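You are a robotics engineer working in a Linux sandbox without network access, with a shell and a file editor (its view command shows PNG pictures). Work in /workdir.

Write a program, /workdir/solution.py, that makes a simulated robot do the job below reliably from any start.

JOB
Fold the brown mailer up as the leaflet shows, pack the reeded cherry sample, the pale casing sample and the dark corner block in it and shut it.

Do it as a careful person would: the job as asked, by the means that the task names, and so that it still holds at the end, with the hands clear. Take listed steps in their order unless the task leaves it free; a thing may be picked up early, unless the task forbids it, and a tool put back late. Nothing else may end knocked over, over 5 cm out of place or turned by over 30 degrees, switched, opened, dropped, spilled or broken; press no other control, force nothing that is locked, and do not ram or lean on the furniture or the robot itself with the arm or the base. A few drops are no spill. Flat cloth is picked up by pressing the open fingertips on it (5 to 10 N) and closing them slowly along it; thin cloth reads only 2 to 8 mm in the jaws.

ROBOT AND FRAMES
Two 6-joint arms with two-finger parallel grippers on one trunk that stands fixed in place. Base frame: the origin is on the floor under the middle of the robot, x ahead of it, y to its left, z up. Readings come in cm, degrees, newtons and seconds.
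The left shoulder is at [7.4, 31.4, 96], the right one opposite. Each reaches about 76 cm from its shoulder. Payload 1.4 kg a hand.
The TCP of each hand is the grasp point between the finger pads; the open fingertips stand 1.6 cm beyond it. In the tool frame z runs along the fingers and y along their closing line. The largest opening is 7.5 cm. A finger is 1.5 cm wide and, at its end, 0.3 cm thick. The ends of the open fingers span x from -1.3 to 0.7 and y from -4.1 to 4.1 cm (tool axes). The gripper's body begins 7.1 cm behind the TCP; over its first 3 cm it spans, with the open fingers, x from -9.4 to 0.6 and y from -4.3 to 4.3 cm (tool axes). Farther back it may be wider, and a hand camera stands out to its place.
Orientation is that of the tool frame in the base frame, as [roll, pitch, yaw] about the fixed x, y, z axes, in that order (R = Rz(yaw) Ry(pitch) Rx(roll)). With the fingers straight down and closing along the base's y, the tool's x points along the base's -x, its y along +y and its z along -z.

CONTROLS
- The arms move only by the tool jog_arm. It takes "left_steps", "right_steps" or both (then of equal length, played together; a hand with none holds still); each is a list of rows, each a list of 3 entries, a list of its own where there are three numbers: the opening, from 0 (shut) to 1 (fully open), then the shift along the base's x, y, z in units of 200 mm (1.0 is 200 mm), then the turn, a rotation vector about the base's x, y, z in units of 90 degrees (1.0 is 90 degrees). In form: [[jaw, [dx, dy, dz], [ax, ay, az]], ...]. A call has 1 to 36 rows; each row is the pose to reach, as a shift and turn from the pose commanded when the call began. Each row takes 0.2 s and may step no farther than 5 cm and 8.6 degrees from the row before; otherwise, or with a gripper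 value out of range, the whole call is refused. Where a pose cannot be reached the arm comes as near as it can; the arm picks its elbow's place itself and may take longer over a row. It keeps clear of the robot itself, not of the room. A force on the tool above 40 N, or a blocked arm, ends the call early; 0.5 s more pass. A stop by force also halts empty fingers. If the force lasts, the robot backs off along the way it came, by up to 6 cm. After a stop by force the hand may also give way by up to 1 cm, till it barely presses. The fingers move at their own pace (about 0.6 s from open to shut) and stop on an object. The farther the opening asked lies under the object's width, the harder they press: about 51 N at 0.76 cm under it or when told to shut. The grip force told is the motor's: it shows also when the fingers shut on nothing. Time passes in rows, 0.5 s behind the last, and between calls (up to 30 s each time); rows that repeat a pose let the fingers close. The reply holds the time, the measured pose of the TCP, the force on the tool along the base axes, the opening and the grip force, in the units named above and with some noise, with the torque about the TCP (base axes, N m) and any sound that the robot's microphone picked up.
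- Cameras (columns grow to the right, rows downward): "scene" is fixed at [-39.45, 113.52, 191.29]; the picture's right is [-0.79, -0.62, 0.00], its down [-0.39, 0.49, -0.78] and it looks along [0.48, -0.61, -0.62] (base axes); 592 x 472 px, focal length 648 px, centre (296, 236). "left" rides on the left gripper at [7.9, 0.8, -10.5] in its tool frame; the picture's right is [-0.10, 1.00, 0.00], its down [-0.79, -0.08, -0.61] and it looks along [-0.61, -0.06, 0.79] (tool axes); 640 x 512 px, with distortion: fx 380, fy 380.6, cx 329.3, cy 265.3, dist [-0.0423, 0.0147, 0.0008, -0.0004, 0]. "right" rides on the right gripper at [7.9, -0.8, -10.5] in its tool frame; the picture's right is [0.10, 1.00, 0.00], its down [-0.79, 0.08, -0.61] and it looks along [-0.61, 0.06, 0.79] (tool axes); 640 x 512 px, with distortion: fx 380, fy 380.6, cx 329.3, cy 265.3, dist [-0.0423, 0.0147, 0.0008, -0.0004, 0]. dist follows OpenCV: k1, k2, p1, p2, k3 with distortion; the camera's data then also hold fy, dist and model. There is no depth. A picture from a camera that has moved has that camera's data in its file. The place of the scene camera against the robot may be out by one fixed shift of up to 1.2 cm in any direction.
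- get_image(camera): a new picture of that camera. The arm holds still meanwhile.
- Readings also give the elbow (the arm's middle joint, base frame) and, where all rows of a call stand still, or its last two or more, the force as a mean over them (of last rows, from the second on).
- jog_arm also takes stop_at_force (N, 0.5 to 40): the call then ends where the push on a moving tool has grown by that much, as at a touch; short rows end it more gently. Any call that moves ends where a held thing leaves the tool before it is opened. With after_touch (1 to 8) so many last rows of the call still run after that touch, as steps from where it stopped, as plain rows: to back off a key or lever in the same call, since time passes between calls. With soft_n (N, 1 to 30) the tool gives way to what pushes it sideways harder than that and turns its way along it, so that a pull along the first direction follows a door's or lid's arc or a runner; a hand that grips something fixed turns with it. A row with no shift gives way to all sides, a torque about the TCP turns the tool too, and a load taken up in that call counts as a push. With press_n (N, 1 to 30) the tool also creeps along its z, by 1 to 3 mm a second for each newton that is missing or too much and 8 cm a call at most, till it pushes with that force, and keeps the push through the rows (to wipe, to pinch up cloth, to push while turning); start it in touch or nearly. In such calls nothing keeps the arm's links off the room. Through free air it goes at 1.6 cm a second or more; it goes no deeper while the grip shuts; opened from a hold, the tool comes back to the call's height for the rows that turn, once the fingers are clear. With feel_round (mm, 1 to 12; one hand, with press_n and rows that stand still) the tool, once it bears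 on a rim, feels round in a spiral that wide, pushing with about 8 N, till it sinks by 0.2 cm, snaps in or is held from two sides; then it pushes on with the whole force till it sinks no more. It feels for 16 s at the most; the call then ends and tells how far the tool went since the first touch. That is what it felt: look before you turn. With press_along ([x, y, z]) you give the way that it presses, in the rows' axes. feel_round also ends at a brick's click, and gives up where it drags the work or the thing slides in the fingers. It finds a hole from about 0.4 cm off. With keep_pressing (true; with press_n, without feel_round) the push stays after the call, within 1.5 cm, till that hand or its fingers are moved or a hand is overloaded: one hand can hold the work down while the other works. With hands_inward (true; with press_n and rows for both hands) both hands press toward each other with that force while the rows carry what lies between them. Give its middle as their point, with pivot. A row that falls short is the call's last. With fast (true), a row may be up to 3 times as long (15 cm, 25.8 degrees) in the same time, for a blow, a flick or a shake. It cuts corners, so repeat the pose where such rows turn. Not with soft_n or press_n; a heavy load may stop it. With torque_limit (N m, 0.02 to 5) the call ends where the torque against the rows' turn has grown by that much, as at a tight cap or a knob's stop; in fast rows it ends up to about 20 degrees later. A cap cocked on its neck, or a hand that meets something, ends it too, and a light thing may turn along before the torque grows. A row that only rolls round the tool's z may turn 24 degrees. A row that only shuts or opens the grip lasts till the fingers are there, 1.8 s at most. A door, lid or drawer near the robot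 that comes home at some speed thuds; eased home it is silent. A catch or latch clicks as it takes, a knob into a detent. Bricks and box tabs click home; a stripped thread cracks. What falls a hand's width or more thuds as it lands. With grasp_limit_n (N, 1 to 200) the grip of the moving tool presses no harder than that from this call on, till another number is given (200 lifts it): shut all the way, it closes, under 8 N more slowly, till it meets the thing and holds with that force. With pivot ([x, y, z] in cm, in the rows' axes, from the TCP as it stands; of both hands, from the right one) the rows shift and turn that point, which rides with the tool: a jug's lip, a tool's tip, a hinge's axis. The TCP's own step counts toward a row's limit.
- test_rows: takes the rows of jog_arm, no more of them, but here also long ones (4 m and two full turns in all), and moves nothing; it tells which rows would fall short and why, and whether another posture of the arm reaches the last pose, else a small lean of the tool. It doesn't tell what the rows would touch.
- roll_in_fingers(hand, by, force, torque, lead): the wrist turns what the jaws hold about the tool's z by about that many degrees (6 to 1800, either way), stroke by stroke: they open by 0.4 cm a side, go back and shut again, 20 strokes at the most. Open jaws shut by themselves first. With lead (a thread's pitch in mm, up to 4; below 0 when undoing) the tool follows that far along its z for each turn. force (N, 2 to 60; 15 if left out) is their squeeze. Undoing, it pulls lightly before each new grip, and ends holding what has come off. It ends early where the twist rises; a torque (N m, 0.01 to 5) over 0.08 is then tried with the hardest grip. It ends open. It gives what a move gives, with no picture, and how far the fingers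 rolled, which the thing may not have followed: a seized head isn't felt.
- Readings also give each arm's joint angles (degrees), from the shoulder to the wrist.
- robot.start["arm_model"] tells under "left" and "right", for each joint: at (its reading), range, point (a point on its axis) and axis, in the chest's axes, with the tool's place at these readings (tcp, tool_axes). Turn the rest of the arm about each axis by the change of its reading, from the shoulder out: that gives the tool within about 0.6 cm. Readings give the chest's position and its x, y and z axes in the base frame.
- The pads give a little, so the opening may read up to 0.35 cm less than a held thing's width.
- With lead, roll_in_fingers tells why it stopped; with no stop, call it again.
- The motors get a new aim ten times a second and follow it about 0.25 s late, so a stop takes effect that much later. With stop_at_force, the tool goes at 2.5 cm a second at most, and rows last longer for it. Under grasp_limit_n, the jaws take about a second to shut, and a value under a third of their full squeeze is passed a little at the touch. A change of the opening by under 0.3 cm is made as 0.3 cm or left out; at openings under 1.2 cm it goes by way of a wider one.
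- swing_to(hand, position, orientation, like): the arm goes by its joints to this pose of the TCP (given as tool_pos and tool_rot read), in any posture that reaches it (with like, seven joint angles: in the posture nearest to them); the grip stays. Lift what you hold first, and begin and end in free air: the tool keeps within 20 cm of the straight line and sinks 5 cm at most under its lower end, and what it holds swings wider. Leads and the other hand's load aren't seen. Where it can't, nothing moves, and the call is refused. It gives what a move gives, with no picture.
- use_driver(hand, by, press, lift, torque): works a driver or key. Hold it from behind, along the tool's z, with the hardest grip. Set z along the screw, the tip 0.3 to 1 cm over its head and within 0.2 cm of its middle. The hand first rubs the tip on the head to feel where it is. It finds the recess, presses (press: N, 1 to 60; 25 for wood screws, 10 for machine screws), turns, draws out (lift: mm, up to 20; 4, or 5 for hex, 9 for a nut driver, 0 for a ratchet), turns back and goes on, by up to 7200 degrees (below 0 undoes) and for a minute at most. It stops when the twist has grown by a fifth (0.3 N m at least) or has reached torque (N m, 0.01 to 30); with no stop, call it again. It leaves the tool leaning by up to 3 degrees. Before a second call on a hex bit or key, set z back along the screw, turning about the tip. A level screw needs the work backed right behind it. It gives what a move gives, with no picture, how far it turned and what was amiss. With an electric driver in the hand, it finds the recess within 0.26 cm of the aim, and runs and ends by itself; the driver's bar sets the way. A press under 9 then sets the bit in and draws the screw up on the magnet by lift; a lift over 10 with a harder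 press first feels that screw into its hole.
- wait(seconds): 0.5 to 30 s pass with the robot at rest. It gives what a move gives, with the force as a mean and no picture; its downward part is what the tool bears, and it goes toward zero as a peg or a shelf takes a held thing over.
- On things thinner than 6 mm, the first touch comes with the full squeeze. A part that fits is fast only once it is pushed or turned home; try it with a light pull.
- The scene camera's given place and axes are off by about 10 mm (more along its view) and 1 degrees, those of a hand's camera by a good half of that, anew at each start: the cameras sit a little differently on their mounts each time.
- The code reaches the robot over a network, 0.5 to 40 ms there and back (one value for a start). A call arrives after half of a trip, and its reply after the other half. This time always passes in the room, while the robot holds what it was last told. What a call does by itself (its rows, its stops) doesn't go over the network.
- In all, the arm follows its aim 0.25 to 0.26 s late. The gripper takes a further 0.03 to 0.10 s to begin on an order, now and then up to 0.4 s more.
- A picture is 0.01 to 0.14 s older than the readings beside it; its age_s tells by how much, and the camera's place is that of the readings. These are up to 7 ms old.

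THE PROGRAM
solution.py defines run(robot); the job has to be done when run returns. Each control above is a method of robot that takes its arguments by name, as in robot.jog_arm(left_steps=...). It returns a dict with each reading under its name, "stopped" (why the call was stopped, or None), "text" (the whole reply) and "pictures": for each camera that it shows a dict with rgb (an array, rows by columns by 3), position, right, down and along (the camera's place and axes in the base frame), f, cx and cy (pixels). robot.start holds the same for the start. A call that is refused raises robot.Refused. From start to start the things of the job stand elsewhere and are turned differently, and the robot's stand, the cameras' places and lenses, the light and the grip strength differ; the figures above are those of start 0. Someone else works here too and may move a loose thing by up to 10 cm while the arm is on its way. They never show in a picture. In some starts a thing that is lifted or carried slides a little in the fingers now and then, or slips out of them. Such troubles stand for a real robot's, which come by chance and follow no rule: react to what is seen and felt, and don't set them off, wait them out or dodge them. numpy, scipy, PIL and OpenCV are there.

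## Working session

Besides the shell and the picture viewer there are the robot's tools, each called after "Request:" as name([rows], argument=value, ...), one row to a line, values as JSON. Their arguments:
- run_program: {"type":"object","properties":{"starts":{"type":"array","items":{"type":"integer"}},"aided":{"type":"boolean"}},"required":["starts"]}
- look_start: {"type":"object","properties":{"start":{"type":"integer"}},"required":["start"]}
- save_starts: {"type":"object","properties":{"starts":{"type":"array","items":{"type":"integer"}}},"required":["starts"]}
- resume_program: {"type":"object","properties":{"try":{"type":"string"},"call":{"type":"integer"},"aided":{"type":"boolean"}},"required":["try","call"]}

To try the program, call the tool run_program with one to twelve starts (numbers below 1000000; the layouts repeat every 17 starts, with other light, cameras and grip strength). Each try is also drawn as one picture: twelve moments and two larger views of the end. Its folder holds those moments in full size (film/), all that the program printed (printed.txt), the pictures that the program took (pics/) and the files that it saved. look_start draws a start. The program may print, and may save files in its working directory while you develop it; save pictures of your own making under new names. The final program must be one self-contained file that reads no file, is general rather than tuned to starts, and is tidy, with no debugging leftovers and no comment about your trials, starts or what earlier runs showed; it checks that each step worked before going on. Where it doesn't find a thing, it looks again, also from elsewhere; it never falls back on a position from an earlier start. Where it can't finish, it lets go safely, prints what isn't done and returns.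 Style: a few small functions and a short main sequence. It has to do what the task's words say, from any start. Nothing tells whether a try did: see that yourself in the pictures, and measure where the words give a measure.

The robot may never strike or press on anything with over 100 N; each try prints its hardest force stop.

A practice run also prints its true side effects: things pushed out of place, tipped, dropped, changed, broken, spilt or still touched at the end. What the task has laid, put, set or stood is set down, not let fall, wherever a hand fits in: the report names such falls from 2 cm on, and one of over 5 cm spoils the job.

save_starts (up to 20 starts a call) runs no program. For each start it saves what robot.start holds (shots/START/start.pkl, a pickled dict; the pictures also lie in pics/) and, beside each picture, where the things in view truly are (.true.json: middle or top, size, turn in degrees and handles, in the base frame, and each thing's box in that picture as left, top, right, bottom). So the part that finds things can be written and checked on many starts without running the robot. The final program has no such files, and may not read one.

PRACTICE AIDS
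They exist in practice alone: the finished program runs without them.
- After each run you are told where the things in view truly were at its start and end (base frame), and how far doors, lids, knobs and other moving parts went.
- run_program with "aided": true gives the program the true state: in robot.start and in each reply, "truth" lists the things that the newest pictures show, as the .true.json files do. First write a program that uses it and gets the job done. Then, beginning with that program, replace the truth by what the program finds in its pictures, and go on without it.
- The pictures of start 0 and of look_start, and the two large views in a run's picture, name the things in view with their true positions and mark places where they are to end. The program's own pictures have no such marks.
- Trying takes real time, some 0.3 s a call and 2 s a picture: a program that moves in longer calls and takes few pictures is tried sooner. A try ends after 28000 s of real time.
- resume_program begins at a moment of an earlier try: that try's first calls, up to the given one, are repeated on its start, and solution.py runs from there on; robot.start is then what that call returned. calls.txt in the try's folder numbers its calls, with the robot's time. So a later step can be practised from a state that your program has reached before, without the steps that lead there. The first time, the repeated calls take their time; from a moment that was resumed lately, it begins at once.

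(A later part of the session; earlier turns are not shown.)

```bash
cd /workdir && cat src/a_core.py
```

```text
"""Folds the brown mailer, packs the three wood samples in it and shuts it.

Lengths are in cm, angles in degrees and forces in N. Places are given in the robot's base
frame, but with heights counted from the table top.
"""
import itertools
import re
from collections import namedtuple

import cv2
import numpy as np
from scipy.ndimage import gaussian_filter1d, map_coordinates
from scipy.optimize import least_squares
from scipy.spatial.transform import Rotation

HANDS = ('left', 'right')
SIGN = {'left': 1, 'right': -1}
OTHER = {'left': 'right', 'right': 'left'}
TABLE_HEIGHT = 74  # nominal; the calibration takes up the difference


class Trouble(Exception):
    """A step did not go as it should."""


# ---------------------------------------------------------------- geometry

X, Y, Z = np.eye(3)
ORIGIN = np.zeros(3)
inv, norm = np.linalg.inv, np.linalg.norm


def vec(*values):
    return np.array(values, float)


def cos(angle):
    return np.cos(np.radians(angle))


def sin(angle):
    return np.sin(np.radians(angle))


def unit(v):
    return v / (norm(v, axis=-1, keepdims=True) + 1e-12)


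def wrap(angle, period=360):
    return (angle + period / 2) % period - period / 2


def bearing(v):
    return np.degrees(np.arctan2(v[1], v[0]))


def rot(axis, angle):
    x, y, z = axis
    cross = np.array([[0, -z, y], [z, 0, -x], [-y, x, 0]])
    return np.eye(3) + sin(angle) * cross + (1 - cos(angle)) * cross @ cross


def rotvec(R):
    return Rotation.from_matrix(R).as_rotvec(degrees=True)


def pose(p=ORIGIN, R=np.eye(3)):
    T = np.eye(4)
    T[:3, :3], T[:3, 3] = R, p
    return T


def twist(v):
    """The pose of a shift v[:3] and a rotation vector v[3:]."""
    return pose(v[:3], rot(unit(v[3:]), norm(v[3:])))


def flat_pose(x, y, yaw=0):
    return pose([x, y, 0], rot(Z, yaw))


def hinged(point, axis, angle):
    R = rot(axis, angle)
    return pose(point - R @ point, R)


def apply(T, points):
    return np.asarray(points, float) @ T[:3, :3].T + T[:3, 3]


def difference(a, b):
    """Shift and rotation vector that lead from pose a to pose b."""
    return b[:3, 3] - a[:3, 3], rotvec(b[:3, :3] @ a[:3, :3].T)


def blend(a, b, share):
    shift, turn = difference(a, b)
    return pose(a[:3, 3] + shift * share, rot(unit(turn), norm(turn) * share) @ a[:3, :3])


# ---------------------------------------------------------------- hand poses

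# A waypoint: the pose T of a point of the hand (counted from between the fingertips), the force
# that the hand is to exert there, and the gap between the fingers.
Way = namedtuple('Way', 'T point push gap')
FULL_GAP = 7.5


def tool(tilt=0, lean=0, spin=0, yaw=0):
    """Fingers down and the camera on the robot's side; then the camera is spun toward the middle,
    and the top of the hand is leaned toward the robot and tilted outward."""
    down = np.column_stack([-Y, -X, -Z])
    return rot(Y, tilt) @ rot(Z, yaw) @ rot(X, lean) @ rot(Z, -spin) @ down


def pad(gap, x=0):
    """The tip of the outer finger, which with spin -90 is the far one; -pad() is the other."""
    return vec(x, -gap / 2, 0)


class Side:
    """Makes waypoints in one hand's half of the table, so that a step serves for either hand.

    Its axes are outward, away from the robot and up, squared to the given pose."""

    def __init__(self, hand, centre):
        quarters = round(bearing(centre[:, 0]) / 90) + 1
        self.hand = hand
        self.mirror = np.diag([1, -SIGN[hand], 1, 1])
        self.frame = centre @ pose(R=rot(Z, -90 * quarters) @ np.diag([-SIGN[hand], 1, 1]))

    def __call__(self, p, R, push=ORIGIN, gap=0, point=ORIGIN):
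        return Way(self.frame @ pose(p, R) @ self.mirror, self.mirror[:3, :3] @ point,
                   self.frame[:3, :3] @ push, gap)

    def local(self, p):
        return apply(inv(self.frame), p)


# ---------------------------------------------------------------- arms

TIP = pose([0, 0, 1.6])
JOINT_RANGE = vec([-148, -88, 2, -88, 2, -118], [173, 118, 175, 88, 178, 118])
WORK_RANGE = vec([-140, -80, 25, -84, 6, -114], [165, 112, 168, 84, 174, 114])
STIFFNESS = vec(80, 80, 80, 10, 10, 10)  # N m / rad
FRICTION = vec(.2, .75, .45, .35, .35, .35)  # by how much a moving joint trails its aim


def shoulder(hand):
    return vec(6, 30 * SIGN[hand])


def forward(hand, q):
    """The pose between the fingertips for joint angles q, with each joint's place and axis."""
    s = SIGN[hand]
    points = vec([6, 0, 91.91], [8, 0, 96], [8, 0, 122.4], [32.5, 0, 128.4], [39.9, 0, 132.35],
                 [43.43, 0, 128.4], [58.13, 0, 124]) + [0, 30 * s, -TABLE_HEIGHT]
    T, places, axes = np.eye(4), [], []
    for point, axis, angle in zip(points, (-s * Z, Y, Y, Y, s * Z, -s * X), q - [0, 0, 90, 0, 90, 0]):
        places.append(apply(T, point))
        axes.append(T[:3, :3] @ axis)
        T = T @ hinged(point, axis, angle)
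    return T @ pose(points[6], rot(Y, 90)), np.array(places), np.array(axes)


def inverse(hand, goal, q, point, limits):
    """Joint angles near q that bring the hand's point to the goal, and by how much they miss."""
    for _ in range(40):
        T, places, axes = forward(hand, q)
        T = T @ pose(point)
        shift, turn = difference(T, goal)
        miss = np.r_[shift, 5 * np.radians(turn)]
        jacobian = np.vstack([np.cross(axes, T[:3, 3] - places).T, 5 * axes.T])
        for _ in range(3):
            step = np.degrees(np.linalg.solve(jacobian.T @ jacobian + .3 * np.eye(6), jacobian.T @ miss))
            jacobian[:, (q <= limits[0]) & (step < 0) | (q >= limits[1]) & (step > 0)] = 0
        q = np.clip(q + step / max(1, abs(step).max() / 15), *limits)
        if abs(step).max() < .02:
            break
    return q, norm(miss)


class Arm:
    """One arm, with the errors of its readings and the give and friction of its joints."""

    def __init__(self, hand, start):
        self.hand = hand
        self.errors = np.zeros(15)  # of the joint zeros, the camera mount and the shoulder's place
        self.heading, self.point = np.zeros(6), ORIGIN
        self.read(start)
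        self.mount = inv(self.reading @ TIP) @ camera_pose(start['pictures'][hand])
        self.gap = min(self.opening, FULL_GAP)
        self.restart()

    def read(self, reply):
        p, angles, joints, self.opening = (
            reply[f'{self.hand}_{key}'] for key in ('tool_pos', 'tool_rot', 'joint angles', 'opening'))
        self.reading = pose(p - TABLE_HEIGHT * Z, Rotation.from_euler('xyz', angles, degrees=True).as_matrix())
        self.q = inverse(self.hand, self.reading @ TIP, np.delete(joints, 2), ORIGIN, JOINT_RANGE)[0]

    def restart(self):
        """Takes the present posture as the commanded one, as the robot does after a stop."""
        self.sent, self.goal, self.bias, self.push = self.reading, self.q, np.zeros(6), ORIGIN

    def tip(self, q, errors=None):
        errors = self.errors if errors is None else errors
        return pose(errors[12:]) @ forward(self.hand, q + errors[:6])[0]

    def camera(self, q, errors=None):
        errors = self.errors if errors is None else errors
        return self.tip(q, errors) @ self.mount @ twist(errors[6:12])

    def place(self):
        """Where the point of the last waypoint has got to."""
        return apply(self.tip(self.q), self.point)

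    def solve(self, T, point, q=None):
        if q is None:
            q = vec(-SIGN[self.hand] * bearing(T[:2, 3] - shoulder(self.hand)), 40, 90, 45, 90, 0)
        zeros = self.errors[:6]
        q, miss = inverse(self.hand, pose(-self.errors[12:]) @ T, q + zeros, point, WORK_RANGE + zeros)
        return q - zeros, miss

    def reaches(self, way):
        q, miss = self.solve(way.T, way.point)
        return miss < .1 and q[2] > 30 and q[3] < 74

    def row(self, q, motion):
        """The command that brings the joints to q against their friction and the wanted push."""
        self.heading = np.where(abs(motion) > .04, np.sign(motion), self.heading)
        T, places, axes = forward(self.hand, q)
        give = np.degrees(np.cross(axes, apply(T, self.point) - places) @ self.push / 100 / STIFFNESS)
        aim = np.clip(q + self.bias + self.heading * FRICTION + give, *JOINT_RANGE)
        return forward(self.hand, aim)[0] @ inv(TIP), self.gap

    def plan(self, ways, step, turn):
        rows, before = [], self.q
        for way in ways:
            start, push, gap = self.tip(self.goal) @ pose(way.point), self.push, self.gap
            shift, angle = difference(start, way.T)
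            count = int(np.ceil(max(1, norm(shift) / step, norm(angle) / turn, norm(way.push - push) / 3)))
            self.point = way.point
            for share in np.arange(1, count + 1) / count:
                q, miss = self.solve(blend(start, way.T, share), way.point, self.goal)
                if miss > 1.5:
                    raise Trouble(f'the {self.hand} hand does not reach {way.T[:3, 3].round()}')
                self.push, self.gap = push + (way.push - push) * share, gap + (way.gap - gap) * share
                rows.append(self.row(q, q - before))
                self.goal = before = q
        return rows

    def correct(self, tolerance):
        """Rows that aim beyond the goal by part of what is still missing."""
        if norm(difference(self.tip(self.q), self.tip(self.goal))[0]) <= tolerance:
            return []
        lag = self.goal - self.q
        lag[abs(lag) <= [.04, .04, .06, .1, .12, .3]] = 0
        change, rows = lag * np.where(np.sign(lag) == self.heading, .3, .05), []
        for _ in range(2):
            self.bias = np.clip(self.bias + change, -8, 8)
            rows.append(self.row(self.goal, lag))
        return rows


class Rig:
    """The robot: moves its hands along waypoints and takes pictures."""

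    def __init__(self, robot):
        self.robot, self.clicks = robot, 0
        self.arms = {hand: Arm(hand, robot.start) for hand in HANDS}

    def call(self, control, **arguments):
        try:
            reply = getattr(self.robot, control)(**arguments)
        except self.robot.Refused as refusal:
            raise Trouble(f'{control} was refused: {refusal}')
        self.clicks += str(reply.get('heard')).count('click')
        for hand, arm in self.arms.items():
            if f'{hand}_tool_pos' in reply:
                arm.read(reply)
        return reply

    def wait(self, seconds):
        self.call('wait', seconds=seconds)

    def look(self, camera):
        data = self.call('get_image', camera=camera)['pictures'][camera]
        arm = self.arms.get(camera)
        return Picture(data, arm.camera(arm.q) if arm else camera_pose(data))

    def relax(self, *hands):
        """Forgets the corrections that were made for a load."""
        for hand in hands or HANDS:
            self.arms[hand].bias = np.zeros(6)

    def go(self, hand, *ways, **options):
        self.move({hand: ways}, **options)

    def move(self, paths, step=2.5, turn=7, within=None, tries=4, **options):
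        """Moves along the paths; with `within`, closes in on their ends to that distance."""
        try:
            self.play({hand: self.arms[hand].plan(ways, step, turn) for hand, ways in paths.items()}, options)
            for _ in range(tries if within else 0):
                self.play({hand: self.arms[hand].correct(within) for hand in paths}, {})
        except Trouble:
            for hand in paths:
                self.arms[hand].goal, self.arms[hand].push = self.arms[hand].q, ORIGIN
            raise

    def play(self, rows, options):
        """Plays the hands' rows together, split up to the robot's limits."""
        hands = [hand for hand in rows if rows[hand]]
        fine, before = [], [self.arms[hand].sent for hand in hands]
        for i in range(max(map(len, rows.values()))):
            poses, gaps = zip(*(rows[hand][min(i, len(rows[hand]) - 1)] for hand in hands))
            count = 1 + int(max(max(norm(shift) / 4.8, norm(turn) / 8.3)
                                for shift, turn in map(difference, before, poses)))
            fine += [[(blend(a, b, (k + 1) / count), gap) for a, b, gap in zip(before, poses, gaps)]
                     for k in range(count)]
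            before = poses
        for first in range(0, len(fine), 36):
            steps = {}
            for hand, part in zip(hands, zip(*fine[first:first + 36])):
                arm = self.arms[hand]
                changes = [(gap, *difference(arm.sent, T)) for T, gap in part]
                steps[f'{hand}_steps'] = [[float(np.clip(gap / FULL_GAP, 0, 1)), (shift / 20).tolist(),
                                           (turn / 90).tolist()] for gap, shift, turn in changes]
                arm.sent = part[-1][0]
            stop = self.call('jog_arm', **steps, **options)['stopped']
            if stop:
                for hand in hands:
                    self.arms[hand].sent = self.arms[hand].reading
                if 'held thing left' not in stop:
                    self.relax(*hands)
                    raise Trouble(stop)
                done = first + int(re.search(r'row (\d+)', stop).group(1)) - 1
                return self.play(dict(zip(hands, zip(*fine[done:]))), options)
```

```bash
cd /workdir && cat src/b_eye.py; cat dev/build.py
```

```text
# ---------------------------------------------------------------- the mailer's shape

def both_halves(half):
    return half + [(-x, y) for x, y in half[::-1]]


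# Each panel of the flat blank: the panel it hangs on, the way it points, and its outline, which
# begins on its crease. x runs along the box, y from the front wall toward the lid.
PANELS = {
    'base': (None, Y, both_halves([(9.83, -5.65), (9.83, 5.65)])),
    'front': ('base', -Y, both_halves([(9.5, -5.65), (9.5, -11.95), (1.05, -11.95), (.7, -11.15), (0, -10.9)])),
    'back': ('base', Y, both_halves([(9.5, 5.65), (9.5, 11.97)])),
    'lid': ('back', Y, both_halves([(8.7, 11.97), (8.7, 22.93)])),
    'tuck': ('lid', Y, both_halves([(8.2, 22.93), (8.2, 26.5), (7.93, 27.5), (7.2, 28.23), (6.2, 28.5)])),
}
EAR = [(9.5, 5.9), (14.35, 5.9), (14.75, 6.4), (14.75, 10.1), (12.3, 11.6), (9.5, 11.75)]
SIDE_PANELS = {
    'front ear': ('front', [(x, -y) for x, y in EAR]),
    'back ear': ('back', EAR),
    'wing': ('lid', [(8.7, 12.1), (9.5, 12.4), (11, 13.1), (12.1, 14), (13, 15.1), (14.15, 17), (14.15, 20.4),
                     (8.7, 22.15)]),
    'outer': ('base', [(9.83, -5.78), (16.12, -5.78), (16.12, 5.78), (9.83, 5.78)]),
    'top': ('outer', [(16.12, -5.35), (16.82, -5.35), (16.82, 5.35), (16.12, 5.35)]),
    'inner': ('top', [(16.82, -5.35), (23, -5.05), (23, -4), (23.25, -3.9), (23.25, -2), (23, -1.9), (23, 1.9),
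                      (23.25, 2), (23.25, 3.9), (23, 4), (23, 5.05), (16.82, 5.35)]),
}
PANELS.update({
    f'{hand} {name}': (parent if parent in PANELS else f'{hand} {parent}', -SIGN[hand] * X,
                       [(-SIGN[hand] * x, y) for x, y in corners])
    for hand in HANDS for name, (parent, corners) in SIDE_PANELS.items()})
BOARD = .3
CORNERS = [np.c_[corners, np.full(len(corners), BOARD / 2)] for _, _, corners in PANELS.values()]


def rim_points(spacing=.5):
    """Points round all panels: their panel's number, their place and their edge's direction."""
    points = []
    for number, corners in enumerate(CORNERS):
        for a, b in zip(corners, np.roll(corners, -1, 0)):
            count = int(norm(b - a) / spacing)
            points += [(number, a + (b - a) * (k + .5) / count, unit(b - a)) for k in range(count)]
    return map(np.array, zip(*points))


RIM_PANEL, RIM_PLACE, RIM_ALONG = rim_points()


class Mailer(namedtuple('Mailer', 'T folds root', defaults=({}, 'base'))):
    """The mailer: the pose of the blank's frame, its creases' angles and the panel that lies flat."""

    def folded(self, folds, **changes):
        return self._replace(folds={**self.folds, **folds}, **changes)

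    def frames(self):
        frames = {None: np.eye(4)}
        for (name, (parent, way, _)), corners in zip(PANELS.items(), CORNERS):
            angle = self.folds.get(name)
            frames[name] = frames[parent] @ hinged(corners[0], np.cross(way, Z), angle) if angle else frames[parent]
        return self.T @ inv(frames[self.root]) @ np.array([frames[name] for name in PANELS])

    def rim(self, chosen, points=RIM_PLACE, weight=1):
        frames = self.frames()[RIM_PANEL[chosen]]
        return np.einsum('nij,nj->ni', frames[:, :3, :3], points[chosen]) + weight * frames[:, :3, 3]


# ---------------------------------------------------------------- pictures

def camera_pose(data):
    return pose(data['position'] - TABLE_HEIGHT * Z, np.column_stack([data['right'], data['down'], data['along']]))


class Picture:
    """A picture with its camera's pose. `warmth` is 0 on the green table and about 1 on card, and
    `light` is the brightness against the table's."""

    def __init__(self, data, T):
        self.T, self.eye, self.rgb = T, T[:3, 3], data['rgb']
        self.focal, self.centre = vec(data['f'], data.get('fy', data['f'])), vec(data['cx'], data['cy'])
        self.distortion = np.array(data.get('dist', np.zeros(5)), float)
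        rgb = cv2.GaussianBlur(self.rgb.astype(np.float32), (0, 0), .8)
        coarse = cv2.blur(rgb, (7, 7))[::4, ::4].reshape(-1, 3)
        coarse = coarse[coarse.sum(1) > 150]
        hue = coarse[:, 0] / coarse[:, 1]
        red, green, _ = (rgb / np.median(coarse[hue < 1.06 * np.percentile(hue, 4)], 0)).transpose(2, 0, 1)
        self.warmth, self.light = 7 * (red - green) / (red + green + .5), (red + green) / 2

    def pixels(self, points, T=None):
        p = apply(inv(self.T if T is None else T), points)
        x, y = np.moveaxis(np.clip(p[..., :2] / np.maximum(p[..., 2:], 1), -2.5, 2.5), -1, 0)
        k1, k2, p1, p2, k3 = self.distortion
        r = x * x + y * y
        scale = 1 + r * (k1 + r * (k2 + r * k3))
        bent = x * scale + 2 * p1 * x * y + p2 * (r + 2 * x * x), y * scale + p1 * (r + 2 * y * y) + 2 * p2 * x * y
        return np.stack(bent, -1) * self.focal + self.centre

    def at(self, image, points):
        """The image's values where it shows the points; nan outside of it."""
        return map_coordinates(image, np.moveaxis(self.pixels(points), -1, 0)[::-1], order=1, cval=np.nan)

    def silhouette(self, mailer):
        """The rim points on the mailer's silhouette: numbers, places and directions outward."""
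        canvas = np.zeros((1800, 1800), np.uint8)

        def spot(points):
            return np.clip(self.pixels(points).round() + 600, 0, 1799).astype(np.int32)

        for frame, corners in zip(mailer.frames(), CORNERS):
            cv2.fillPoly(canvas, [spot(apply(frame, np.linspace(corners, np.roll(corners, -1, 0), 4, False, axis=1)
                                             .reshape(-1, 3)))], 1)
        numbers = np.arange(len(RIM_PANEL))
        points = mailer.rim(numbers)
        across = unit(np.cross(mailer.rim(numbers, RIM_ALONG, 0), points - self.eye))
        ahead, behind = (canvas[tuple(spot(points + s * across).T[::-1])].astype(int) for s in (.5, -.5))
        keep = ahead != behind
        return numbers[keep], points[keep], (across * (behind - ahead)[:, None])[keep]

    def edges(self, mailer, reach):
        """Where card gives way to table near the silhouette: the rim points' numbers, the planes
        (point, normal) in which they are seen, and how many could have been seen."""
        numbers, points, outward = self.silhouette(mailer)
        offsets = np.arange(-reach - .4, reach + .41, .05)
        lines = points[:, None] + offsets[:, None] * outward[:, None]
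        warmth = np.where(self.at(self.light, lines) > .3, self.at(self.warmth, lines), np.nan)
        fall = -gaussian_filter1d(np.minimum(warmth, 1.2), 2, order=1, truncate=3)[:, 8:-8]
        best = np.argmax(np.nan_to_num(fall) * np.exp(-.5 * (offsets[8:-8] / reach) ** 2), 1)
        each = np.arange(len(points))
        found = (fall[each, best] > .06) & (warmth[each, best + 14] < .5)
        thickness = BOARD / 2 * abs((mailer.frames()[RIM_PANEL[numbers], :3, 2] * outward).sum(1))
        seen = points + (offsets[best + 8] - thickness)[:, None] * outward
        return numbers[found], seen[found], outward[found], np.isfinite(fall[:, fall.shape[1] // 2]).sum()

    def search(self, mailer, shift, turn, step):
        """The mailer moved over the table, within these bounds, to where it fits best."""
        _, points, outward = self.silhouette(mailer)
        ray = points - self.eye
        outward = unit(outward - ray * outward[:, 2:] / ray[:, 2:]) * step * .8
        pairs = np.stack([points - outward, points + outward])[:, ::len(points) // 110 + 1]
        card = np.where(self.light > .3, np.clip(2 * self.warmth - 1, -1, 1), 0)
        grid = np.arange(-shift, shift + .01, step)
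        shifts, best = vec(*itertools.product(grid, grid, [0])), []
        for angle in np.arange(-turn, turn + .01, 3 * step):
            T = hinged(mailer.T[:3, 3], Z, angle)
            inside, outside = np.nan_to_num(self.at(card, apply(T, pairs)[:, None] + shifts[:, None]))
            score = (inside - outside).sum(1)
            best.append((score.max(), pose(shifts[score.argmax()]) @ T))
        return mailer._replace(T=max(best, key=lambda entry: entry[0])[1] @ mailer.T)

    def fit(self, mailer, creases=(), free=(0, 1, 5), reaches=(2, 1, .5, .3)):
        """Fits the pose and the given creases to the edges; also gives the share that fits."""
        def changed(v):
            motion = np.zeros(6)
            motion[list(free)] = v[:len(free)]
            folds = {name: mailer.folds.get(name, 0) + 10 * by for name, by in zip(creases, v[len(free):])}
            return mailer.folded(folds, T=mailer.T @ twist(motion * [1, 1, 1, 4, 4, 4]))

        def misses(v):
            return np.r_[((changed(v).rim(numbers) - seen) * outward).sum(1), .15 * reach * v]

        v = np.zeros(len(free) + len(creases))
        for reach in reaches:
            numbers, seen, outward, visible = self.edges(changed(v), reach)
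            v = least_squares(misses, v, loss='cauchy', f_scale=reach / 4, xtol=1e-3, ftol=1e-4).x
        return changed(v), (abs(misses(v)[:len(numbers)]) < .2).sum() / max(visible, 40)

    def fingertip(self, guess):
        """The pixel of the dark finger's end near the guess, or None."""
        left, top = guess.round().astype(int) - (36, 28)
        light = self.light[top:top + 66, left:left + 72]
        dark = (light < (np.percentile(light[-8:], 12) + np.percentile(light[:12], 30)) / 2).astype(np.uint8)
        _, labels = cv2.connectedComponents(cv2.morphologyEx(dark, cv2.MORPH_OPEN, np.ones((3, 3))))
        finger = labels == np.bincount(labels[-1], labels[-1] > 0).argmax()
        row = finger.any(1).argmax()
        if not 4 <= row < 54 or not 10 <= (column := int(np.flatnonzero(finger[row + 2]).mean())) < 61:
            return None
        patch = light[row - 3:row + 8, column - 10:column + 11]
        ground, tip = np.median(patch[0]), np.median(patch[7:, 9:12])
        cover = np.clip((ground - patch) / max(ground - tip, .3), 0, 1)
        cover[cover < .12] = 0
        if cover[0].sum() > 1.5 or not 4 < cover[7].sum() < 17:
            return None
        return vec(left + column - 10 + cover[3:7].sum(0) @ np.arange(21) / cover[3:7].sum(),
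                   top + row + 3.5 - cover[:7, 8:13].mean(1).sum())
import glob
open('/workdir/dev/main.py','w').write(''.join(open(f).read() for f in sorted(glob.glob('/workdir/src/*.py'))))
```

```bash
cd /workdir && cat dev/steps.py
```

```text
from c2 import *
cosd=lambda a:np.cos(np.radians(a));sind=lambda a:np.sin(np.radians(a))
def reaching(h,p,least=0):
    d=A(p[:2])-[6,30*SIGN[h]];lean=np.clip((np.linalg.norm(d)-42)*2,least,38);u=A([*unit(d),0])
    return axes(u*sind(lean)-A([0,0,cosd(lean)]),x=-u)
def poke(h,p,z,push=(0,0,0),R=None): return Way(pose([p[0],p[1],74+z],reaching(h,p) if R is None else R),np.zeros(3),A(push,float),0)
PAIRS=[([18,0],[-18,0]),([0,-9.5],[0,25]),([12.5,-8.8],[-11,18.5]),([-12.5,-8.8],[11,18.5])]
def drag(b,goal,N=5):
    for i in range(8):
        box=b.box();turn=wrap(yaw_of(goal)-yaw_of(box))
        if abs(turn)<4 and np.linalg.norm(box[:2,3]-goal[:2,3])<1.5: return
        turn=np.clip(turn*1.25,-50,50);c=app(box,[0,3,0]);shift=app(goal,[0,3,0])-c
        at=lambda p,t:c+shift*t+rot([0,0,1],turn*t)@(app(box,[*p,0])-c)
        pair=max((q for p in PAIRS for q in (p,p[::-1])),key=lambda p:unit(at(p[0],.5)-at(p[1],.5))[1])
        spot=lambda h,t:at(pair[H.index(h)],t)
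        b.move({h:[poke(h,spot(h,0),6),poke(h,spot(h,0),1.2)] for h in H})
        b.move({h:[poke(h,spot(h,0),.1,[0,0,-N])] for h in H},step=.4)
        ts=np.linspace(0,1,12)[1:]
        b.move({h:[poke(h,spot(h,t),.1,.5*N*unit(spot(h,t)-spot(h,t-.01))-[0,0,N]) for t in ts] for h in H},step=1.5)
        b.move({h:[poke(h,spot(h,1),.1,[0,0,-N]),poke(h,spot(h,1),1),poke(h,spot(h,1),6)] for h in H})
def hold(b,S,out,away,tilt,N=15):
    R=tool(tilt);b.arm[S.h].bias*=0
    b.go(S.h,S([out+4*sind(tilt),away,8],R),S([out,away,1.2],R))
    b.go(S.h,S([out,away,.1],R,[0,0,-2]),S([out,away,.1],R,[0,0,-N]),step=.4)
def unhold(b,S,out,away,tilt):
    R=tool(tilt);b.go(S.h,S([out,away,.3],R),S([out+3,away,5],R),S([out+12,away,14],R))
def under(b,S,edge,away,length,part,f=7,jaw=.9,H=3.2,tilt=29):
    w=3.75*jaw+.12;h=S.h;a=b.arm[h]
    back=lambda z:np.sqrt(length**2-z*z)-length
    P=lambda x,z,tilt=0,lean=-5,yaw=7,f=0,fz=0:S([edge+x,away+w,z],tool(tilt,lean,90,yaw),[-f,0,fz],jaw,A([.54,w,0]))
    for i in range(5):
        a.bias*=0
        b.go(h,P(2.5,6),P(1,1))
        b.go(h,P(1,-.4,fz=-.5),step=.3);z=S.of(a.tip()@pose(a.point))[2]
        b.go(h,P(0,z-.25,f=4,fz=-.5),P(0,z-.25,f=8,fz=-.5),P(0,z-.25,f=8,fz=-.5),step=.2)
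        b.go(h,P(0,z-.25,f=f,fz=-.5),P(0,.7,f=f),step=.15)
        b.go(h,P(back(1.5),1.5,f=f),P(back(H*.7),H*.7,12,12,f=f),P(back(H),H,tilt,21,5,f=f),P(back(H),H,tilt,21,-8,f=f*.4),step=.3,turn=4)
        if (b.truth['brown mailer']['tilt'] if part=='base' else b.now(part))>3 or hasattr(b,'dry'): 
            print('under',i);p=A([.54,-w,-2.2]);c=S.of(a.tip(a.goal),p)+[0,0,.5]
            b.go(h,S(c,tool(tilt,21,90,-13),jaw=jaw,point=p),S(c+[0,0,.5],tool(22,33,90,-10),jaw=jaw,point=p),turn=5)
            b.go(h,S([edge-2.5,away,2.6],tool(55),jaw=.7,point=pad(.7)),step=.5,turn=5);return
        b.go(h,P(1,6,10,10))
    raise Trouble('not under')
def U(a): return A([cosd(a),0,sind(a)])
def N(a): return A([-sind(a),0,cosd(a)])
K=.3
def torque(a): return K*(.4*a+6)
def back_wall(b):
    box=b.box();S,O=Side('right',box),Side('left',box);pivot=A([-5.65,-4,.15]);h=S.h
    b.go(h,S([18,0,14],tool(7,0,90),jaw=.9));hold(b,O,8.5,0,55,14);b.look(h)
    under(b,S,11.95,-2,17.6,'base');b.show(S,'fork')
    b.go(h,*[S(pivot+17.6*U(a)+[0,4-a/6,0],tool(54,a-10),jaw=.7,point=pad(.7)+[0,0,-2.4]) for a in(18,26,34)])
    b.go(h,*[S(pivot+10.3*U(33),tool(56,24),jaw=j,point=pad(j)) for j in(.7,.5,.4,.3,.2,.1,.04,0,0,0)],step=1);b.show(S,'pinch')
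    b.go(O.h,O([8.5,0,.3],tool(55)),O([12,0,3.5],tool(55)),O([32,0,10],tool(30)),O([42,0,25],tool(10)))
    W=lambda base,y,down=0,jaw=0,r=10.3:S(pivot+(r-4.5)*U(base)+[box[1,3]+5.65-y,2,0],tool(90-base,24),[0,0,-down],jaw,[0,0,4.93])
    b.go(h,W(33,-24),*[W(t,-24,3) for t in range(40,131,5)],W(135,-24,5));b.wait(6)
    b.go(h,*[W(t,-24,2) for t in range(130,69,-10)],W(70,-20),W(70,2),*[W(t,2,1) for t in(60,45,35,25)],tol=.2);b.see(S,'low',('scene',))
    b.keep['box']=box
def back_over(b,base=25,r=4.8):
    box=b.keep['box'];S,O=Side('right',box),Side('left',box);y=2;h=S.h;b.arm[O.h].bias*=0
    hinge=A([box[1,3]-y,-2,.15]);mirror=A([-hinge[0],-3.5,.15])
    W=lambda base,push=(0,0,0),jaw=0,r=10.3:S(hinge+r*U(base)+[0,-2,0],tool(90-base,24),push,jaw)
    P=lambda wall,f=0,off=.2:O(mirror+r*U(wall-base)-off*N(wall-base),tool(np.interp(wall,[80,150],[60,45]),20),f*N(wall-base))
    b.go(O.h,O(mirror+[22,0,6],tool(55,20)),O(mirror+[12,0,3.5],tool(60,20)),P(70),tol=.3)
    for ws in((80,90,100),(110,120,130),(138,145),(151,156),(160,)):
        fs=[np.interp(w,[70,130,158],[0,10,16]) for w in ws]
        b.move({O.h:[P(w,f) for w,f in zip(ws,fs)],h:[W(base,.3*f*N(base)-[.7*f*sind(w-base),0,2]) for w,f in zip(ws,fs)]},step=.5,tol=.3,tries=2)
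        b.see(O,ws[-1],('scene',));b.show(S)
    b.wait(12);b.see(O,'held',H+('scene',))
    for a in b.arm.values(): a.bias*=0
    b.move({O.h:[P(140,7),P(120,4),P(100),P(80),O(mirror+[14,0,4],tool(60,20)),O(mirror+[30,0,8],tool(40,20)),O(mirror+[40,0,25],tool(10,10))],h:[W(base,[-5,0,-1]),W(base,[-3,0,-1]),W(base,[0,0,-1])]})
    b.see(S,'let go',('scene',))
    b.go(h,*[W(t,[0,0,-1]) for t in(40,55,70,86)],tol=.2)
    b.go(h,W(86,jaw=.3),W(86,jaw=.7),W(86,jaw=.7),W(86,jaw=.7,r=22),S([22,-4,26],tool(10,10),jaw=.7));b.see(S,'free',('scene',))
    b.keep['flat']=pose([box[0,3],y-5.65,74],box[:3,:3])
STATION=pose([43,0,74],rot([0,0,1],-90))
def front_wall(b):
    box=b.keep['flat'];S=Side('left',box);h=S.h;pivot=A([5.65,-5,.15]);b.arm[h].bias*=0
    W=lambda base,wall,r=3.2,jaw=0,down=0:S(pivot+11.3*U(180-base)+r*U(180-base-wall),tool(base+wall-90,24),[0,0,-down],jaw)
    b.go(h,W(80,0,13,.8),W(80,0,3.2,.8),tol=.2)
    b.go(h,*[W(80,0,jaw=j) for j in(.6,.4,.2,.1,0,0,0)]);b.show(S,'pinch');print(b.st[h+'_opening'])
    b.go(h,W(70,0),W(60,0),*[W(60*(1-t),90*t) for t in(.2,.4,.6,.8,1)],W(0,90,down=2),turn=4,step=1.5);b.show(S,'down')
    w=W(0,90,down=1)
    b.go(h,*[w._replace(T=blend(box,STATION,t)@inv(box)@w.T) for t in np.linspace(0,1,10)[1:]],turn=5)
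    S=Side(h,STATION);b.go(h,S([5,-5.65,3.35],tool(24,0,-90),[0,0,-4]));b.look('scene');b.show(S,'turned')
def ears(b,h,back=78):
    S=Side(h,STATION);arm=b.arm[h];arm.bias*=0
    def at(end,a,r=3.6,z=3.1,lean=None,f=0):
        wall=back if end>0 else 90
        if lean is None: lean=np.interp(a,[0,45,85],[10,25,45]) if end>0 else 25-max(0,a)*10/145
        return S([9.5+r*cosd(a)+.5*sind(a),end*(5.65+z/np.tan(np.radians(wall))-r*sind(a)+.6*cosd(a)),z],tool(45,lean),[-f*sind(a),-f*end*cosd(a),0])
    b.go(h,at(1,0,14,12,15),at(1,-20,7,4,10),at(1,-28),tol=.3)
    for end in(1,-1):
        for ts in((0,15,30,45,60,75),(90,105,120),(135,150)):
            b.go(h,*[at(end,t,f=min(2,t/30)) for t in ts],step=1,tol=.3)
        b.wait(7);b.see(S,'held',(OTHER[h],'scene'));arm.bias*=0
        b.go(h,at(end,120),at(end,90),at(end,70),at(end,60,8,9))
        if end>0: b.go(h,at(-1,-20,6,10),at(-1,-32),tol=.3)
    b.see(S,'ears')
def holder(O,wall=90,roll=0,down=0,jaw=0,x=5):
    w=O([x,-5.65-3.2*cosd(wall),.15+3.2*sind(wall)],rot([1,0,0],90-wall)@tool(24,0,-90),[0,0,-down],jaw)
    edge=O.M@pose([9.8,0,0]);return w._replace(T=edge@pose(R=rot([0,1,0],roll))@inv(edge)@w.T)
def rolled(O,w,by):
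    edge=O.M@pose([9.8,0,0]);return w._replace(T=edge@pose(R=rot([0,1,0],by))@inv(edge)@w.T,push=w.push*0)
def raise_side(b,h,grip,L=30):
    S,O=Side(h,STATION),Side(OTHER[h],STATION);b.arm[h].bias*=0
    def B(x,z,tilt,gap): return S([x,.5,z],tool(tilt,L),jaw=gap/7.5,point=-pad(gap/7.5))
    b.move({O.h:[rolled(O,grip,8)],h:[S([27,.5,10],tool(45,25)),S([27,.5,1.2],tool(55,25))]},tol=.3)
    b.go(h,S([20,.5,1.2],tool(55,25)),step=1)
    arc=lambda a:S(A([9.83,.5,.15])+10.3*U(a),tool(55,25))
    b.move({O.h:[rolled(O,grip,8),rolled(O,grip,4),grip],h:[arc(a) for a in(10,20,30,40,50)]},step=1)
    b.go(h,B(16.3,8.3,58,2.5),B(14.5,8,55,4.7),B(12,8.8,55,4.7),B(10,9.2,55,4.7),step=1,tol=.25);b.see(S,'up',(O.h,'scene'))
def roll(b,h,L=30):
    S,O=Side(h,STATION),Side(OTHER[h],STATION)
    def see(t): c='CLICK' if 'click' in b.last['text'] else '';b.see(S,f"{t} {b.st[h+'_opening']} {c}",(O.h,'scene'))
    def B(x,z,tilt,gap,fx=0,fz=0): return S([x,.3,z],tool(tilt,L),[-fx,0,-fz],jaw=gap/7.5,point=-pad(gap/7.5)+[.3,0,0])
    top=lambda a:B(9.83-2.8*sind(a)+.2*cosd(a),6.44+2.8*cosd(a)+.2*sind(a),50,4.8,4*cosd(a),4*sind(a))
    for ts in((15,30,45),(60,75),(90,100)): b.go(h,*map(top,ts),step=.6,tol=.25);see(ts[-1])
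    b.wait(5)
    def inner(a,r,tilt):
        x=9.13-r*cosd(a)-.15*sind(a);return B(x,6.44-r*sind(a)+.15*cosd(a),tilt,(10-x)/cosd(tilt),0,4)
    for ps in(((10,2.1,35),(25,2.2,20)),((45,2.5,10),),((60,3,3),(72,3.8,0)),((82,4.3,0),),((90,4.6,0),)):
        b.go(h,*[inner(*p) for p in ps],step=.4,turn=4,tol=.25);see(ps[-1][0])
def clamped(S,y=.6,z=.6,jaw=0,down=0,tilt=0): return S([9.5,y,z],tool(tilt,40),[0,0,-down],jaw,A([.54,0,0]))
def clamp(b,h):
    S,O=Side(h,STATION),Side(OTHER[h],STATION);b.arm[h].bias*=0
    b.move({O.h:[holder(O,91,0,4)],h:[S([16,-1,12],tool(15,35),jaw=.6),S([10,.9,9],tool(0,40),jaw=.6)]})
    b.go(h,clamped(S,.9,2.2,.6),tol=.15);b.see(S,'over',(h,'scene'))
    b.go(h,clamped(S,.9,2.2,.25),clamped(S,.9,2.2,.12),*[clamped(S,.9,2.2,0)]*5,grasp_limit_n=10);b.see(S,f"light {b.st[h+'_opening']}",(h,'scene'))
    for y,z,f in((.8,1.6,6),(.7,1.1,10),(.6,.7,14),(.6,.7,18)):
        b.go(h,clamped(S,y,z,0,f),step=.2);b.see(S,f,('scene',))
def ear(b,S,end,back=78,top=132):
    h=S.h;arm=b.arm[h];arm.bias*=0
    def at(a,r=4,z=None,lean=None,f=0):
        wall=back if end>0 else 90;tilt=45 if end>0 else np.interp(a,[45,110],[15,40]);d=r*sind(a)-.6*cosd(a)
        if z is None: z=np.interp(a,[30,90],[3,1.6]) if end>0 else 3
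        if lean is None: lean=np.interp(a,[0,45,85],[10,25,45]) if end>0 else 25-max(0,a)*10/145
        return S([9.5+r*cosd(a)+.5*sind(a),end*(5.65+z*cosd(wall)-d*sind(wall)),z*sind(wall)+d*cosd(wall)],tool(tilt,lean),[-f*sind(a),-f*end*cosd(a),0])
    b.go(h,*([at(0,14,12,15),at(-20,7,4,10),at(-28)] if end>0 else [at(-30,5,11),at(-32)]),tol=.3)
    for ts in((0,15,30,45,60,75),(90,105),(120,top)):
        b.go(h,*[at(t,f=min(2,t/30)) for t in ts],step=1,tol=.3)
    b.wait(9);b.see(S,'held',(OTHER[h],'scene'));arm.bias*=0
    b.go(h,at(110),at(90),at(70),at(60,5,10));b.see(S,'ear')
def prefold(b,S,O,grip):
    h=S.h;b.arm[h].bias*=0
    b.move({O.h:[rolled(O,grip,8)],h:[S([27,0,10],tool(45,25)),S([27,0,1.2],tool(55,25))]},tol=.3)
    b.go(h,S([20.5,0,1.2],tool(55,25)),step=1)
    arc=lambda a,f=0:S(A([16.12,0,.15])+4.5*U(a)-.35*N(a),tool(55-max(0,a-110)*.4,25),f*N(a))
    b.move({O.h:[rolled(O,grip,8),rolled(O,grip,4),grip],h:[arc(a) for a in(20,35,50)]},step=1);b.see(S,'50',(O.h,'scene'))
    for ts in((70,90,110),(125,140,152)): b.go(h,*[arc(a,3) for a in ts],step=1,tol=.3)
    b.wait(9);b.see(S,'held',(O.h,'scene'));b.arm[h].bias*=0
    b.go(h,arc(130),arc(100),arc(80),S([22,0,10],tool(35,25)));b.see(S,'strip')
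def raise_L(b,S,O,grip):
    h=S.h;b.arm[h].bias*=0
    b.move({O.h:[rolled(O,grip,8)],h:[S([22,0,10],tool(45,25)),S([21,0,1],tool(58,25))]},tol=.3)
    b.go(h,S([14.8,0,1],tool(58,25)),step=1)
    arc=lambda a,f=0:S(A([9.83,0,.15])+4.6*U(a)-.35*N(a),tool(58,25),f*N(a))
    b.move({O.h:[rolled(O,grip,8),rolled(O,grip,4),grip],h:[arc(a) for a in(20,32,45)]},step=1);b.see(S,'45',(O.h,'scene'))
    b.go(h,*[arc(a,a/15) for a in(55,65,75,83,90)],step=.5,tol=.3)
    b.wait(7);b.see(S,'held',(O.h,'scene'));b.arm[h].bias*=0
    b.go(h,arc(70),arc(45),S([17,0,4],tool(58,25)));b.see(S,'L',(O.h,'scene'))
def close_roll(b,S,O,y=.3,L=28):
    h=S.h;b.arm[h].bias*=0
    def see(t): b.see(S,f"{t} {b.st[h+'_opening']}",(O.h,'scene'))
    def V(p,tilt,gap,f=(0,0,0)): return S([p[0],y,p[2]],tool(tilt,L),f,gap/7.5,pad(gap/7.5))
    def vee(a,r,tilt,f=0): return V(A([9.83,0,.15])+r*U(a)-.15*N(a),tilt,(6.4-r)/sind(tilt+a-90),f*(N(a)-U(a)))
    def inner(a,r,tilt,f=4):
        x=9.13-r*cosd(a)-.15*sind(a);z=6.44-r*sind(a)+.15*cosd(a);gap=(10-x)/cosd(tilt)
        return V([10,0,z-gap*sind(tilt)],tilt,gap,[0,0,-f*cosd(a)])
    b.go(h,V([19,0,6],58,6),V([19,0,6],58,6),V([16,0,4.4],58,6),tol=.3)
    b.go(h,vee(50,4.5,58),step=.5);see('vee')
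    b.go(h,vee(60,4.4,50,1),vee(70,4.3,42,2),vee(80,4.1,33,2),vee(90,3.95,24,3),step=.4,turn=4,tol=.3,tries=2);see(90)
    b.go(h,inner(15,4.7,12,2),inner(30,4.9,4,2),inner(45,5,0,2),inner(60,5.3,0,2),step=.4,turn=4,tol=.3,tries=2);see(60)
    b.go(h,*[V([10,0,1.6],0,g) for g in(3.2,2.8,2.4,2,1.6,1.2,.7,0,0,0)],step=.4,turn=4);see('shut')
    b.wait(3);see('shut')
    b.go(h,*[V([10.3,0,1.6],0,2)]*4);see('open')
def nudge(b,S):
    h=S.h;b.arm[h].bias*=0;R=tool(55,5)
    b.go(h,S([19,6,14],R),S([18,13,14],R),S([10.5,12,12.5],R),S([10.5,8,12.5],R))
    b.go(h,S([10.5,4.8,12.5],R,[0,-1.5,0]),step=.6,tol=.3);b.see(S,'nudge',('scene',));b.arm[h].bias*=0
    b.go(h,S([10.5,7,12.5],R),step=.4);b.go(h,S([10.5,10,12.5],R),S([19,10,14],R));b.wait(2);b.see(S,'nudged',('scene',))

def on_roll(S,down=4,jaw=0,z=2.8): return S([9.5,.3,z],tool(0,28),[0,0,-down],jaw)
def pack(b,h,name,X):
    a=b.arm[h];a.bias*=0;b.look('scene');t=b.truth[name];c=A(t['centre']);wide=4.6 if 'block' in name else 4.4
    radial=np.degrees(np.arctan2(c[1]-30*SIGN[h],c[0]-6));step=90 if 'block' in name else 180
    heading=radial+(t['yaw']+90-radial+step/2)%step-step/2;print(name,t['yaw'],t.get('size'),heading)
    def at(p,heading,z,gap,down=0):
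        R=rot([0,0,1],heading);return Way(pose([p[0],p[1],74+z]-.35*R[:,0],R@rot([0,1,0],-25)@DOWN),A([.54,0,0]),A([0,0,-down]),gap/7.5)
    b.go(h,at(c,heading,14,7),at(c,heading,3.5,7),tol=.25);b.go(h,at(c,heading,.45,7),step=1,tol=.25)
    b.go(h,*[at(c,heading,.45,g) for g in(5.5,4.5,3,3,3)],grasp_limit_n=30);print('grip',b.st[h+'_opening'],b.st[h+'_grip_force'])
    box=b.box();S=Side(h,box)
    P=lambda x,z,gap=3,tilt=0,down=0:S([x,0,z],tool(tilt,25),[0,0,-down],gap/7.5,A([.54,0,0]))
    x=min(X,3.8)
    b.go(h,at(c,heading,12,3),S([24,-2,12],tool(0,25),jaw=.4),P(x,12),P(x,8),tol=.25);b.go(h,P(x,3),step=1,tol=.2);b.go(h,P(x,.65,down=2),step=.5);b.see(S,'down',('scene',))
    b.go(h,*[P(x,.8,wide+.6)]*3,*([P(X+.3,1.1,wide+.6,-15)] if X else []),step=.5,turn=3,tol=.2)
    b.go(h,P(x,8,wide+.6,-10*bool(X)),P(x,14,wide+.6));b.look('scene');print(name,app(inv(b.box()),b.truth[name]['centre']),b.truth[name]['yaw'],name in b.fresh,b.where())
    b.go(h,S([24,-6,22],tool(10,10),jaw=.7))
REST=lambda S:S([26,-8,24],tool(10,10),jaw=.7)
def top(S,back=0,jaw=0,down=0): return S(A([3.5,5.65,15.4])+back*A([sind(45),0,cosd(45)]),tool(45,0,-90),[0,0,-down],jaw)
def take_top(b,S):
    h=S.h;b.arm[h].bias*=0
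    b.go(h,S([20,3,25],tool(40,5,-70),jaw=.7),top(S,11,.7),tol=.3);b.go(h,top(S,0,.7),tol=.2)
    b.go(h,*[top(S,0,j) for j in(.5,.3,.15,0,0,0)],top(S,0,0,3),grasp_limit_n=200);print('top',b.st[h+'_opening'])
def leave_top(b,S): b.go(S.h,top(S),*[top(S,0,.6)]*3,top(S,11,.6),S([20,3,25],tool(40,5,-70),jaw=.7),REST(S))
def wing(b,S,last=146):
    h=S.h;arm=b.arm[h];arm.bias*=0
    def at(a,r=4.4,z=13,f=0):
        return S([8.7+r*cosd(a)+.5*sind(a),5.65-r*sind(a)+.6*cosd(a),z],tool(np.interp(a,[90,150],[50,55]),np.interp(a,[0,60,150],[5,15,40])),[-f*sind(a),-f*cosd(a),0])
    b.go(h,at(0,14,16),at(-15,10),at(-25),tol=.3)
    for ts in((0,15,30,45,60,75),(90,105,120),(135,last)):
        b.go(h,*[at(t,f=t/60) for t in ts],step=1,tol=.3,tries=2)
    b.wait(9);b.see(S,'held');arm.bias*=0
    b.go(h,at(130,f=1),at(110),at(90),at(70),at(50,10),REST(S));b.see(S,'wing')

def lid_at(lid,tuck=0): return pose([0,5.65,6.47],rot([1,0,0],lid))@pose([0,0,10.96],rot([1,0,0],tuck))
def stop(O,y=0,push=0): return O([7,6.35+y,5],tool(50,-3),[0,-push,0])
def put_stop(b,O):
    b.arm[O.h].bias*=0
    b.go(O.h,O([20,8,14],tool(45,0)),O([13,8.5,9],tool(50,-3)),stop(O,1.5),tol=.3);b.go(O.h,stop(O,.1),step=.5,tol=.15)
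def crease_tuck(b,S,O,last=107):
    h=S.h;b.arm[h].bias*=0
    def at(a,back=0,jaw=0,down=0):
        T=lid_at(np.interp(a,[60,107],[-1,-18]),a);return S(app(T,A([3.5,0,3])+back*A([.707,0,.707])),T[:3,:3]@tool(45,0,-90),[0,0,-down],jaw)
    b.go(h,top(S),*[top(S,0,.3)]*3,at(0,0,.3),tol=.15);b.go(h,*[at(0,0,j) for j in(.15,0,0,0)]);print('tuck',b.st[h+'_opening'])
    for ts in((15,30,45,60),(75,90),(100,last)):
        b.go(h,*[at(t,down=2) for t in ts],step=1,turn=5,tol=.3,tries=2);b.see(S,ts[-1],('scene',))
    b.wait(9);b.see(S,'held');b.arm[h].bias*=0
    b.go(h,at(100),at(85),at(70),*[at(65,0,.4)]*3,at(65,7,.4),step=1.5,turn=5);b.see(S,'creased')
def tuck_in(b,S,O):
    h=S.h;b.arm[h].bias*=0
    def at(lid,tuck,off=.3,f=0,r=3.8):
        T=lid_at(lid,tuck);return S(app(T,[-1,off,r]),tool(25,np.interp(lid+tuck,[60,160],[20,35]),-90),T[:3,:3]@[0,-f,0],0,A([.4,0,0]))
    def see(t): b.see(S,t,('left','scene'))
    b.go(h,S([12,-2,26],tool(25,20,-90)),at(0,57,4),at(0,57,1),tol=.25)
    for ps in(((0,57),(15,63),(30,73)),((42,85),(49,98)),((52,113),),((60,113),),((69,110),)):
        b.go(h,*[at(l,t,f=(t-57)/12) for l,t in ps],step=.6,tol=.25,tries=2);see(ps[-1])
    b.arm[h].bias*=0;b.go(h,at(66,100),at(62,90,1.5),S([0,-7,14],tool(25,35,-90)),step=.6);see('free')
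def press_lid(b,S):
    h=S.h;b.arm[h].bias*=0
    at=lambda lid,f=0:S(app(lid_at(lid),[0,.3,-2]),tool(25,20,-90),[0,0,-f],0,A([.54,0,0]))
    b.go(h,S([0,-3,17],tool(25,20,-90)),at(62))
    b.go(h,at(70,2),at(80,4),at(90,6),step=.5,tol=.2,tries=2);b.see(S,'shut',('left','scene'))
    b.go(h,at(92,10),step=.5);b.wait(9);b.see(S,'held',('left','scene'));b.arm[h].bias*=0
    b.go(h,at(88,2),at(80),at(60),REST(S));b.wait(3);b.see(S,'end')
def crease_lid(b,S,O):
    h=S.h
    for a in b.arm.values(): a.bias*=0
    def pinch(lid,back=0,jaw=0,down=0):
        T=lid_at(lid);return S(app(T,A([3.5,0,-2.03])+back*A([.707,0,.707])),T[:3,:3]@tool(45,0,-90),[0,0,-down],jaw)
    def on_lid(lid,r=5,off=.2,f=0):
        T=lid_at(lid);return O(app(T,[1,off+.4*cosd(lid),r-10.96]),tool(45,0),[0,0,-f])
    def see(t): b.see(S,t,('left','right','scene'));b.show(O)
    b.move({h:[pinch(l,down=4) for l in(0,15,30,45,55,64)],O.h:[O([20,4,18],tool(45,0))]},step=1,turn=4,tol=.25,tries=2)
    b.go(O.h,on_lid(64,off=4),on_lid(64,off=1),tol=.2);b.go(O.h,on_lid(66,f=4),step=.3);b.arm[h].bias*=0;see('pinch')
    b.go(h,*[pinch(63,0,.5)]*4);see('open');b.go(h,pinch(63,11,.5),S([16,-10,20],tool(35,25,-90),jaw=.7),step=1.5);see('left')
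    b.go(O.h,on_lid(76,f=5),on_lid(87,f=7),step=.3,tol=.2,tries=2);b.wait(8);see('down');b.arm[O.h].bias*=0
    b.go(O.h,on_lid(75,f=3),on_lid(60,f=1),on_lid(45),on_lid(45,off=3),step=.5);see('up')
def shut(b,S,O):
    h=S.h;b.arm[h].bias*=0;R=lambda lean:rot([1,0,0],lean)@tool(30,0,-90)
    def near(lid,tuck,gap=None,off=.3,r=4.2):
        T=lid_at(lid,tuck);p=app(T,[0,off,r]);lean=np.interp(lid,[20,52,67],[4,12,27])
        gap=gap or (.2-app(inv(lid_at(lid)),p)[1])/cosd(lid-lean)
        return S(p,R(lean),T[:3,:3]@[0,-(tuck-57)/30,0],gap/7.5,-pad(gap/7.5,-.5))
    def far(lid,r,lean,gap,f=0,off=.2): return S(app(lid_at(lid),[0,off,r-10.96]),R(lean),[0,0,-f],gap/7.5,pad(gap/7.5,.5))
    def see(t): b.see(S,f"{t} {b.st[h+'_opening']}",('right','scene'))
    b.go(h,near(0,57,6,4),near(0,57,6,1.2),tol=.3)
    b.go(h,*[near(t/20-3,t,6) for t in(60,75,90,102,112)],step=.6,tol=.25,tries=2);see('tuck')
    b.go(h,*[near(3,112)]*3)
    for ls in((10,20,30),(40,50),(58,),(66,)): b.go(h,*[near(l,112) for l in ls],step=.5,turn=3,tol=.25,tries=2);see(ls[-1])
    b.go(h,far(68,6,20,7.5,3),step=.4,turn=3);see('open')
    b.go(h,far(80,6,15,7.5,6),far(90,6,15,7.5,10),step=.4,tol=.2,tries=2);see('down')
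    b.wait(8);b.arm[h].bias*=0;b.go(h,far(88,6,15,7.5,3),far(80,6,15,7.5),far(80,6,15,7.5,off=6),REST(S));see('free')
def shut(b,S,O,X=2,tilt=42):
    h=S.h;b.arm[h].bias*=0;R=lambda lean:rot([1,0,0],lean)@tool(tilt,0,-90)
    def near(lid,tuck,gap=None,off=.2,r=3.6,f=0):
        T=lid_at(lid,tuck);p=app(T,[X,off,r]);lean=np.interp(lid,[0,68],[-6,44])+(110-tuck)/3
        gap=gap or (.2-app(inv(lid_at(lid)),p)[1])/cosd(lid-lean)
        return S(p,R(lean),lid_at(lid)[:3,:3]@[0,-f,-(tuck-57)/20],gap/7.5,-pad(gap/7.5,-.5))
    def far(lid,r,lean,gap,f=0,off=.2): return S(app(lid_at(lid),[X,off,r-10.96]),R(lean),[0,0,-f],gap/7.5,pad(gap/7.5,.5))
    def see(t): b.see(S,f"{t} {b.st[h+'_opening']} {b.st[h+'_grip_force']}",('right','scene'))
    b.go(h,near(0,57,6,3),near(0,57,6,1.2),tol=.3)
    b.go(h,*[near(t/20-3,t,6) for t in(60,75,90,102,108)],step=.6,tol=.25);see('tuck')
    b.go(h,*[near(3,108)]*3)
    for ls in((10,20),(30,40),(52,),(60,),(68,)): b.go(h,*[near(l,110,f=1+l/40) for l in ls],step=.5,turn=3,tol=.2);see(ls[-1])
    b.check('entry')
    b.go(h,far(70,8.5,15,4.5,3),far(72,8.5,15,6,3),step=.4,turn=3,tol=.3);see('open')
    b.go(h,far(80,8.5,15,6,6),far(90,8.5,15,6,10),step=.4,tol=.2,tries=2);see('down')
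    b.wait(8);b.arm[h].bias*=0;b.go(h,far(88,8.5,15,6,3),far(80,8.5,15,6),far(80,8.5,15,6,off=6),REST(S));see('free')
```

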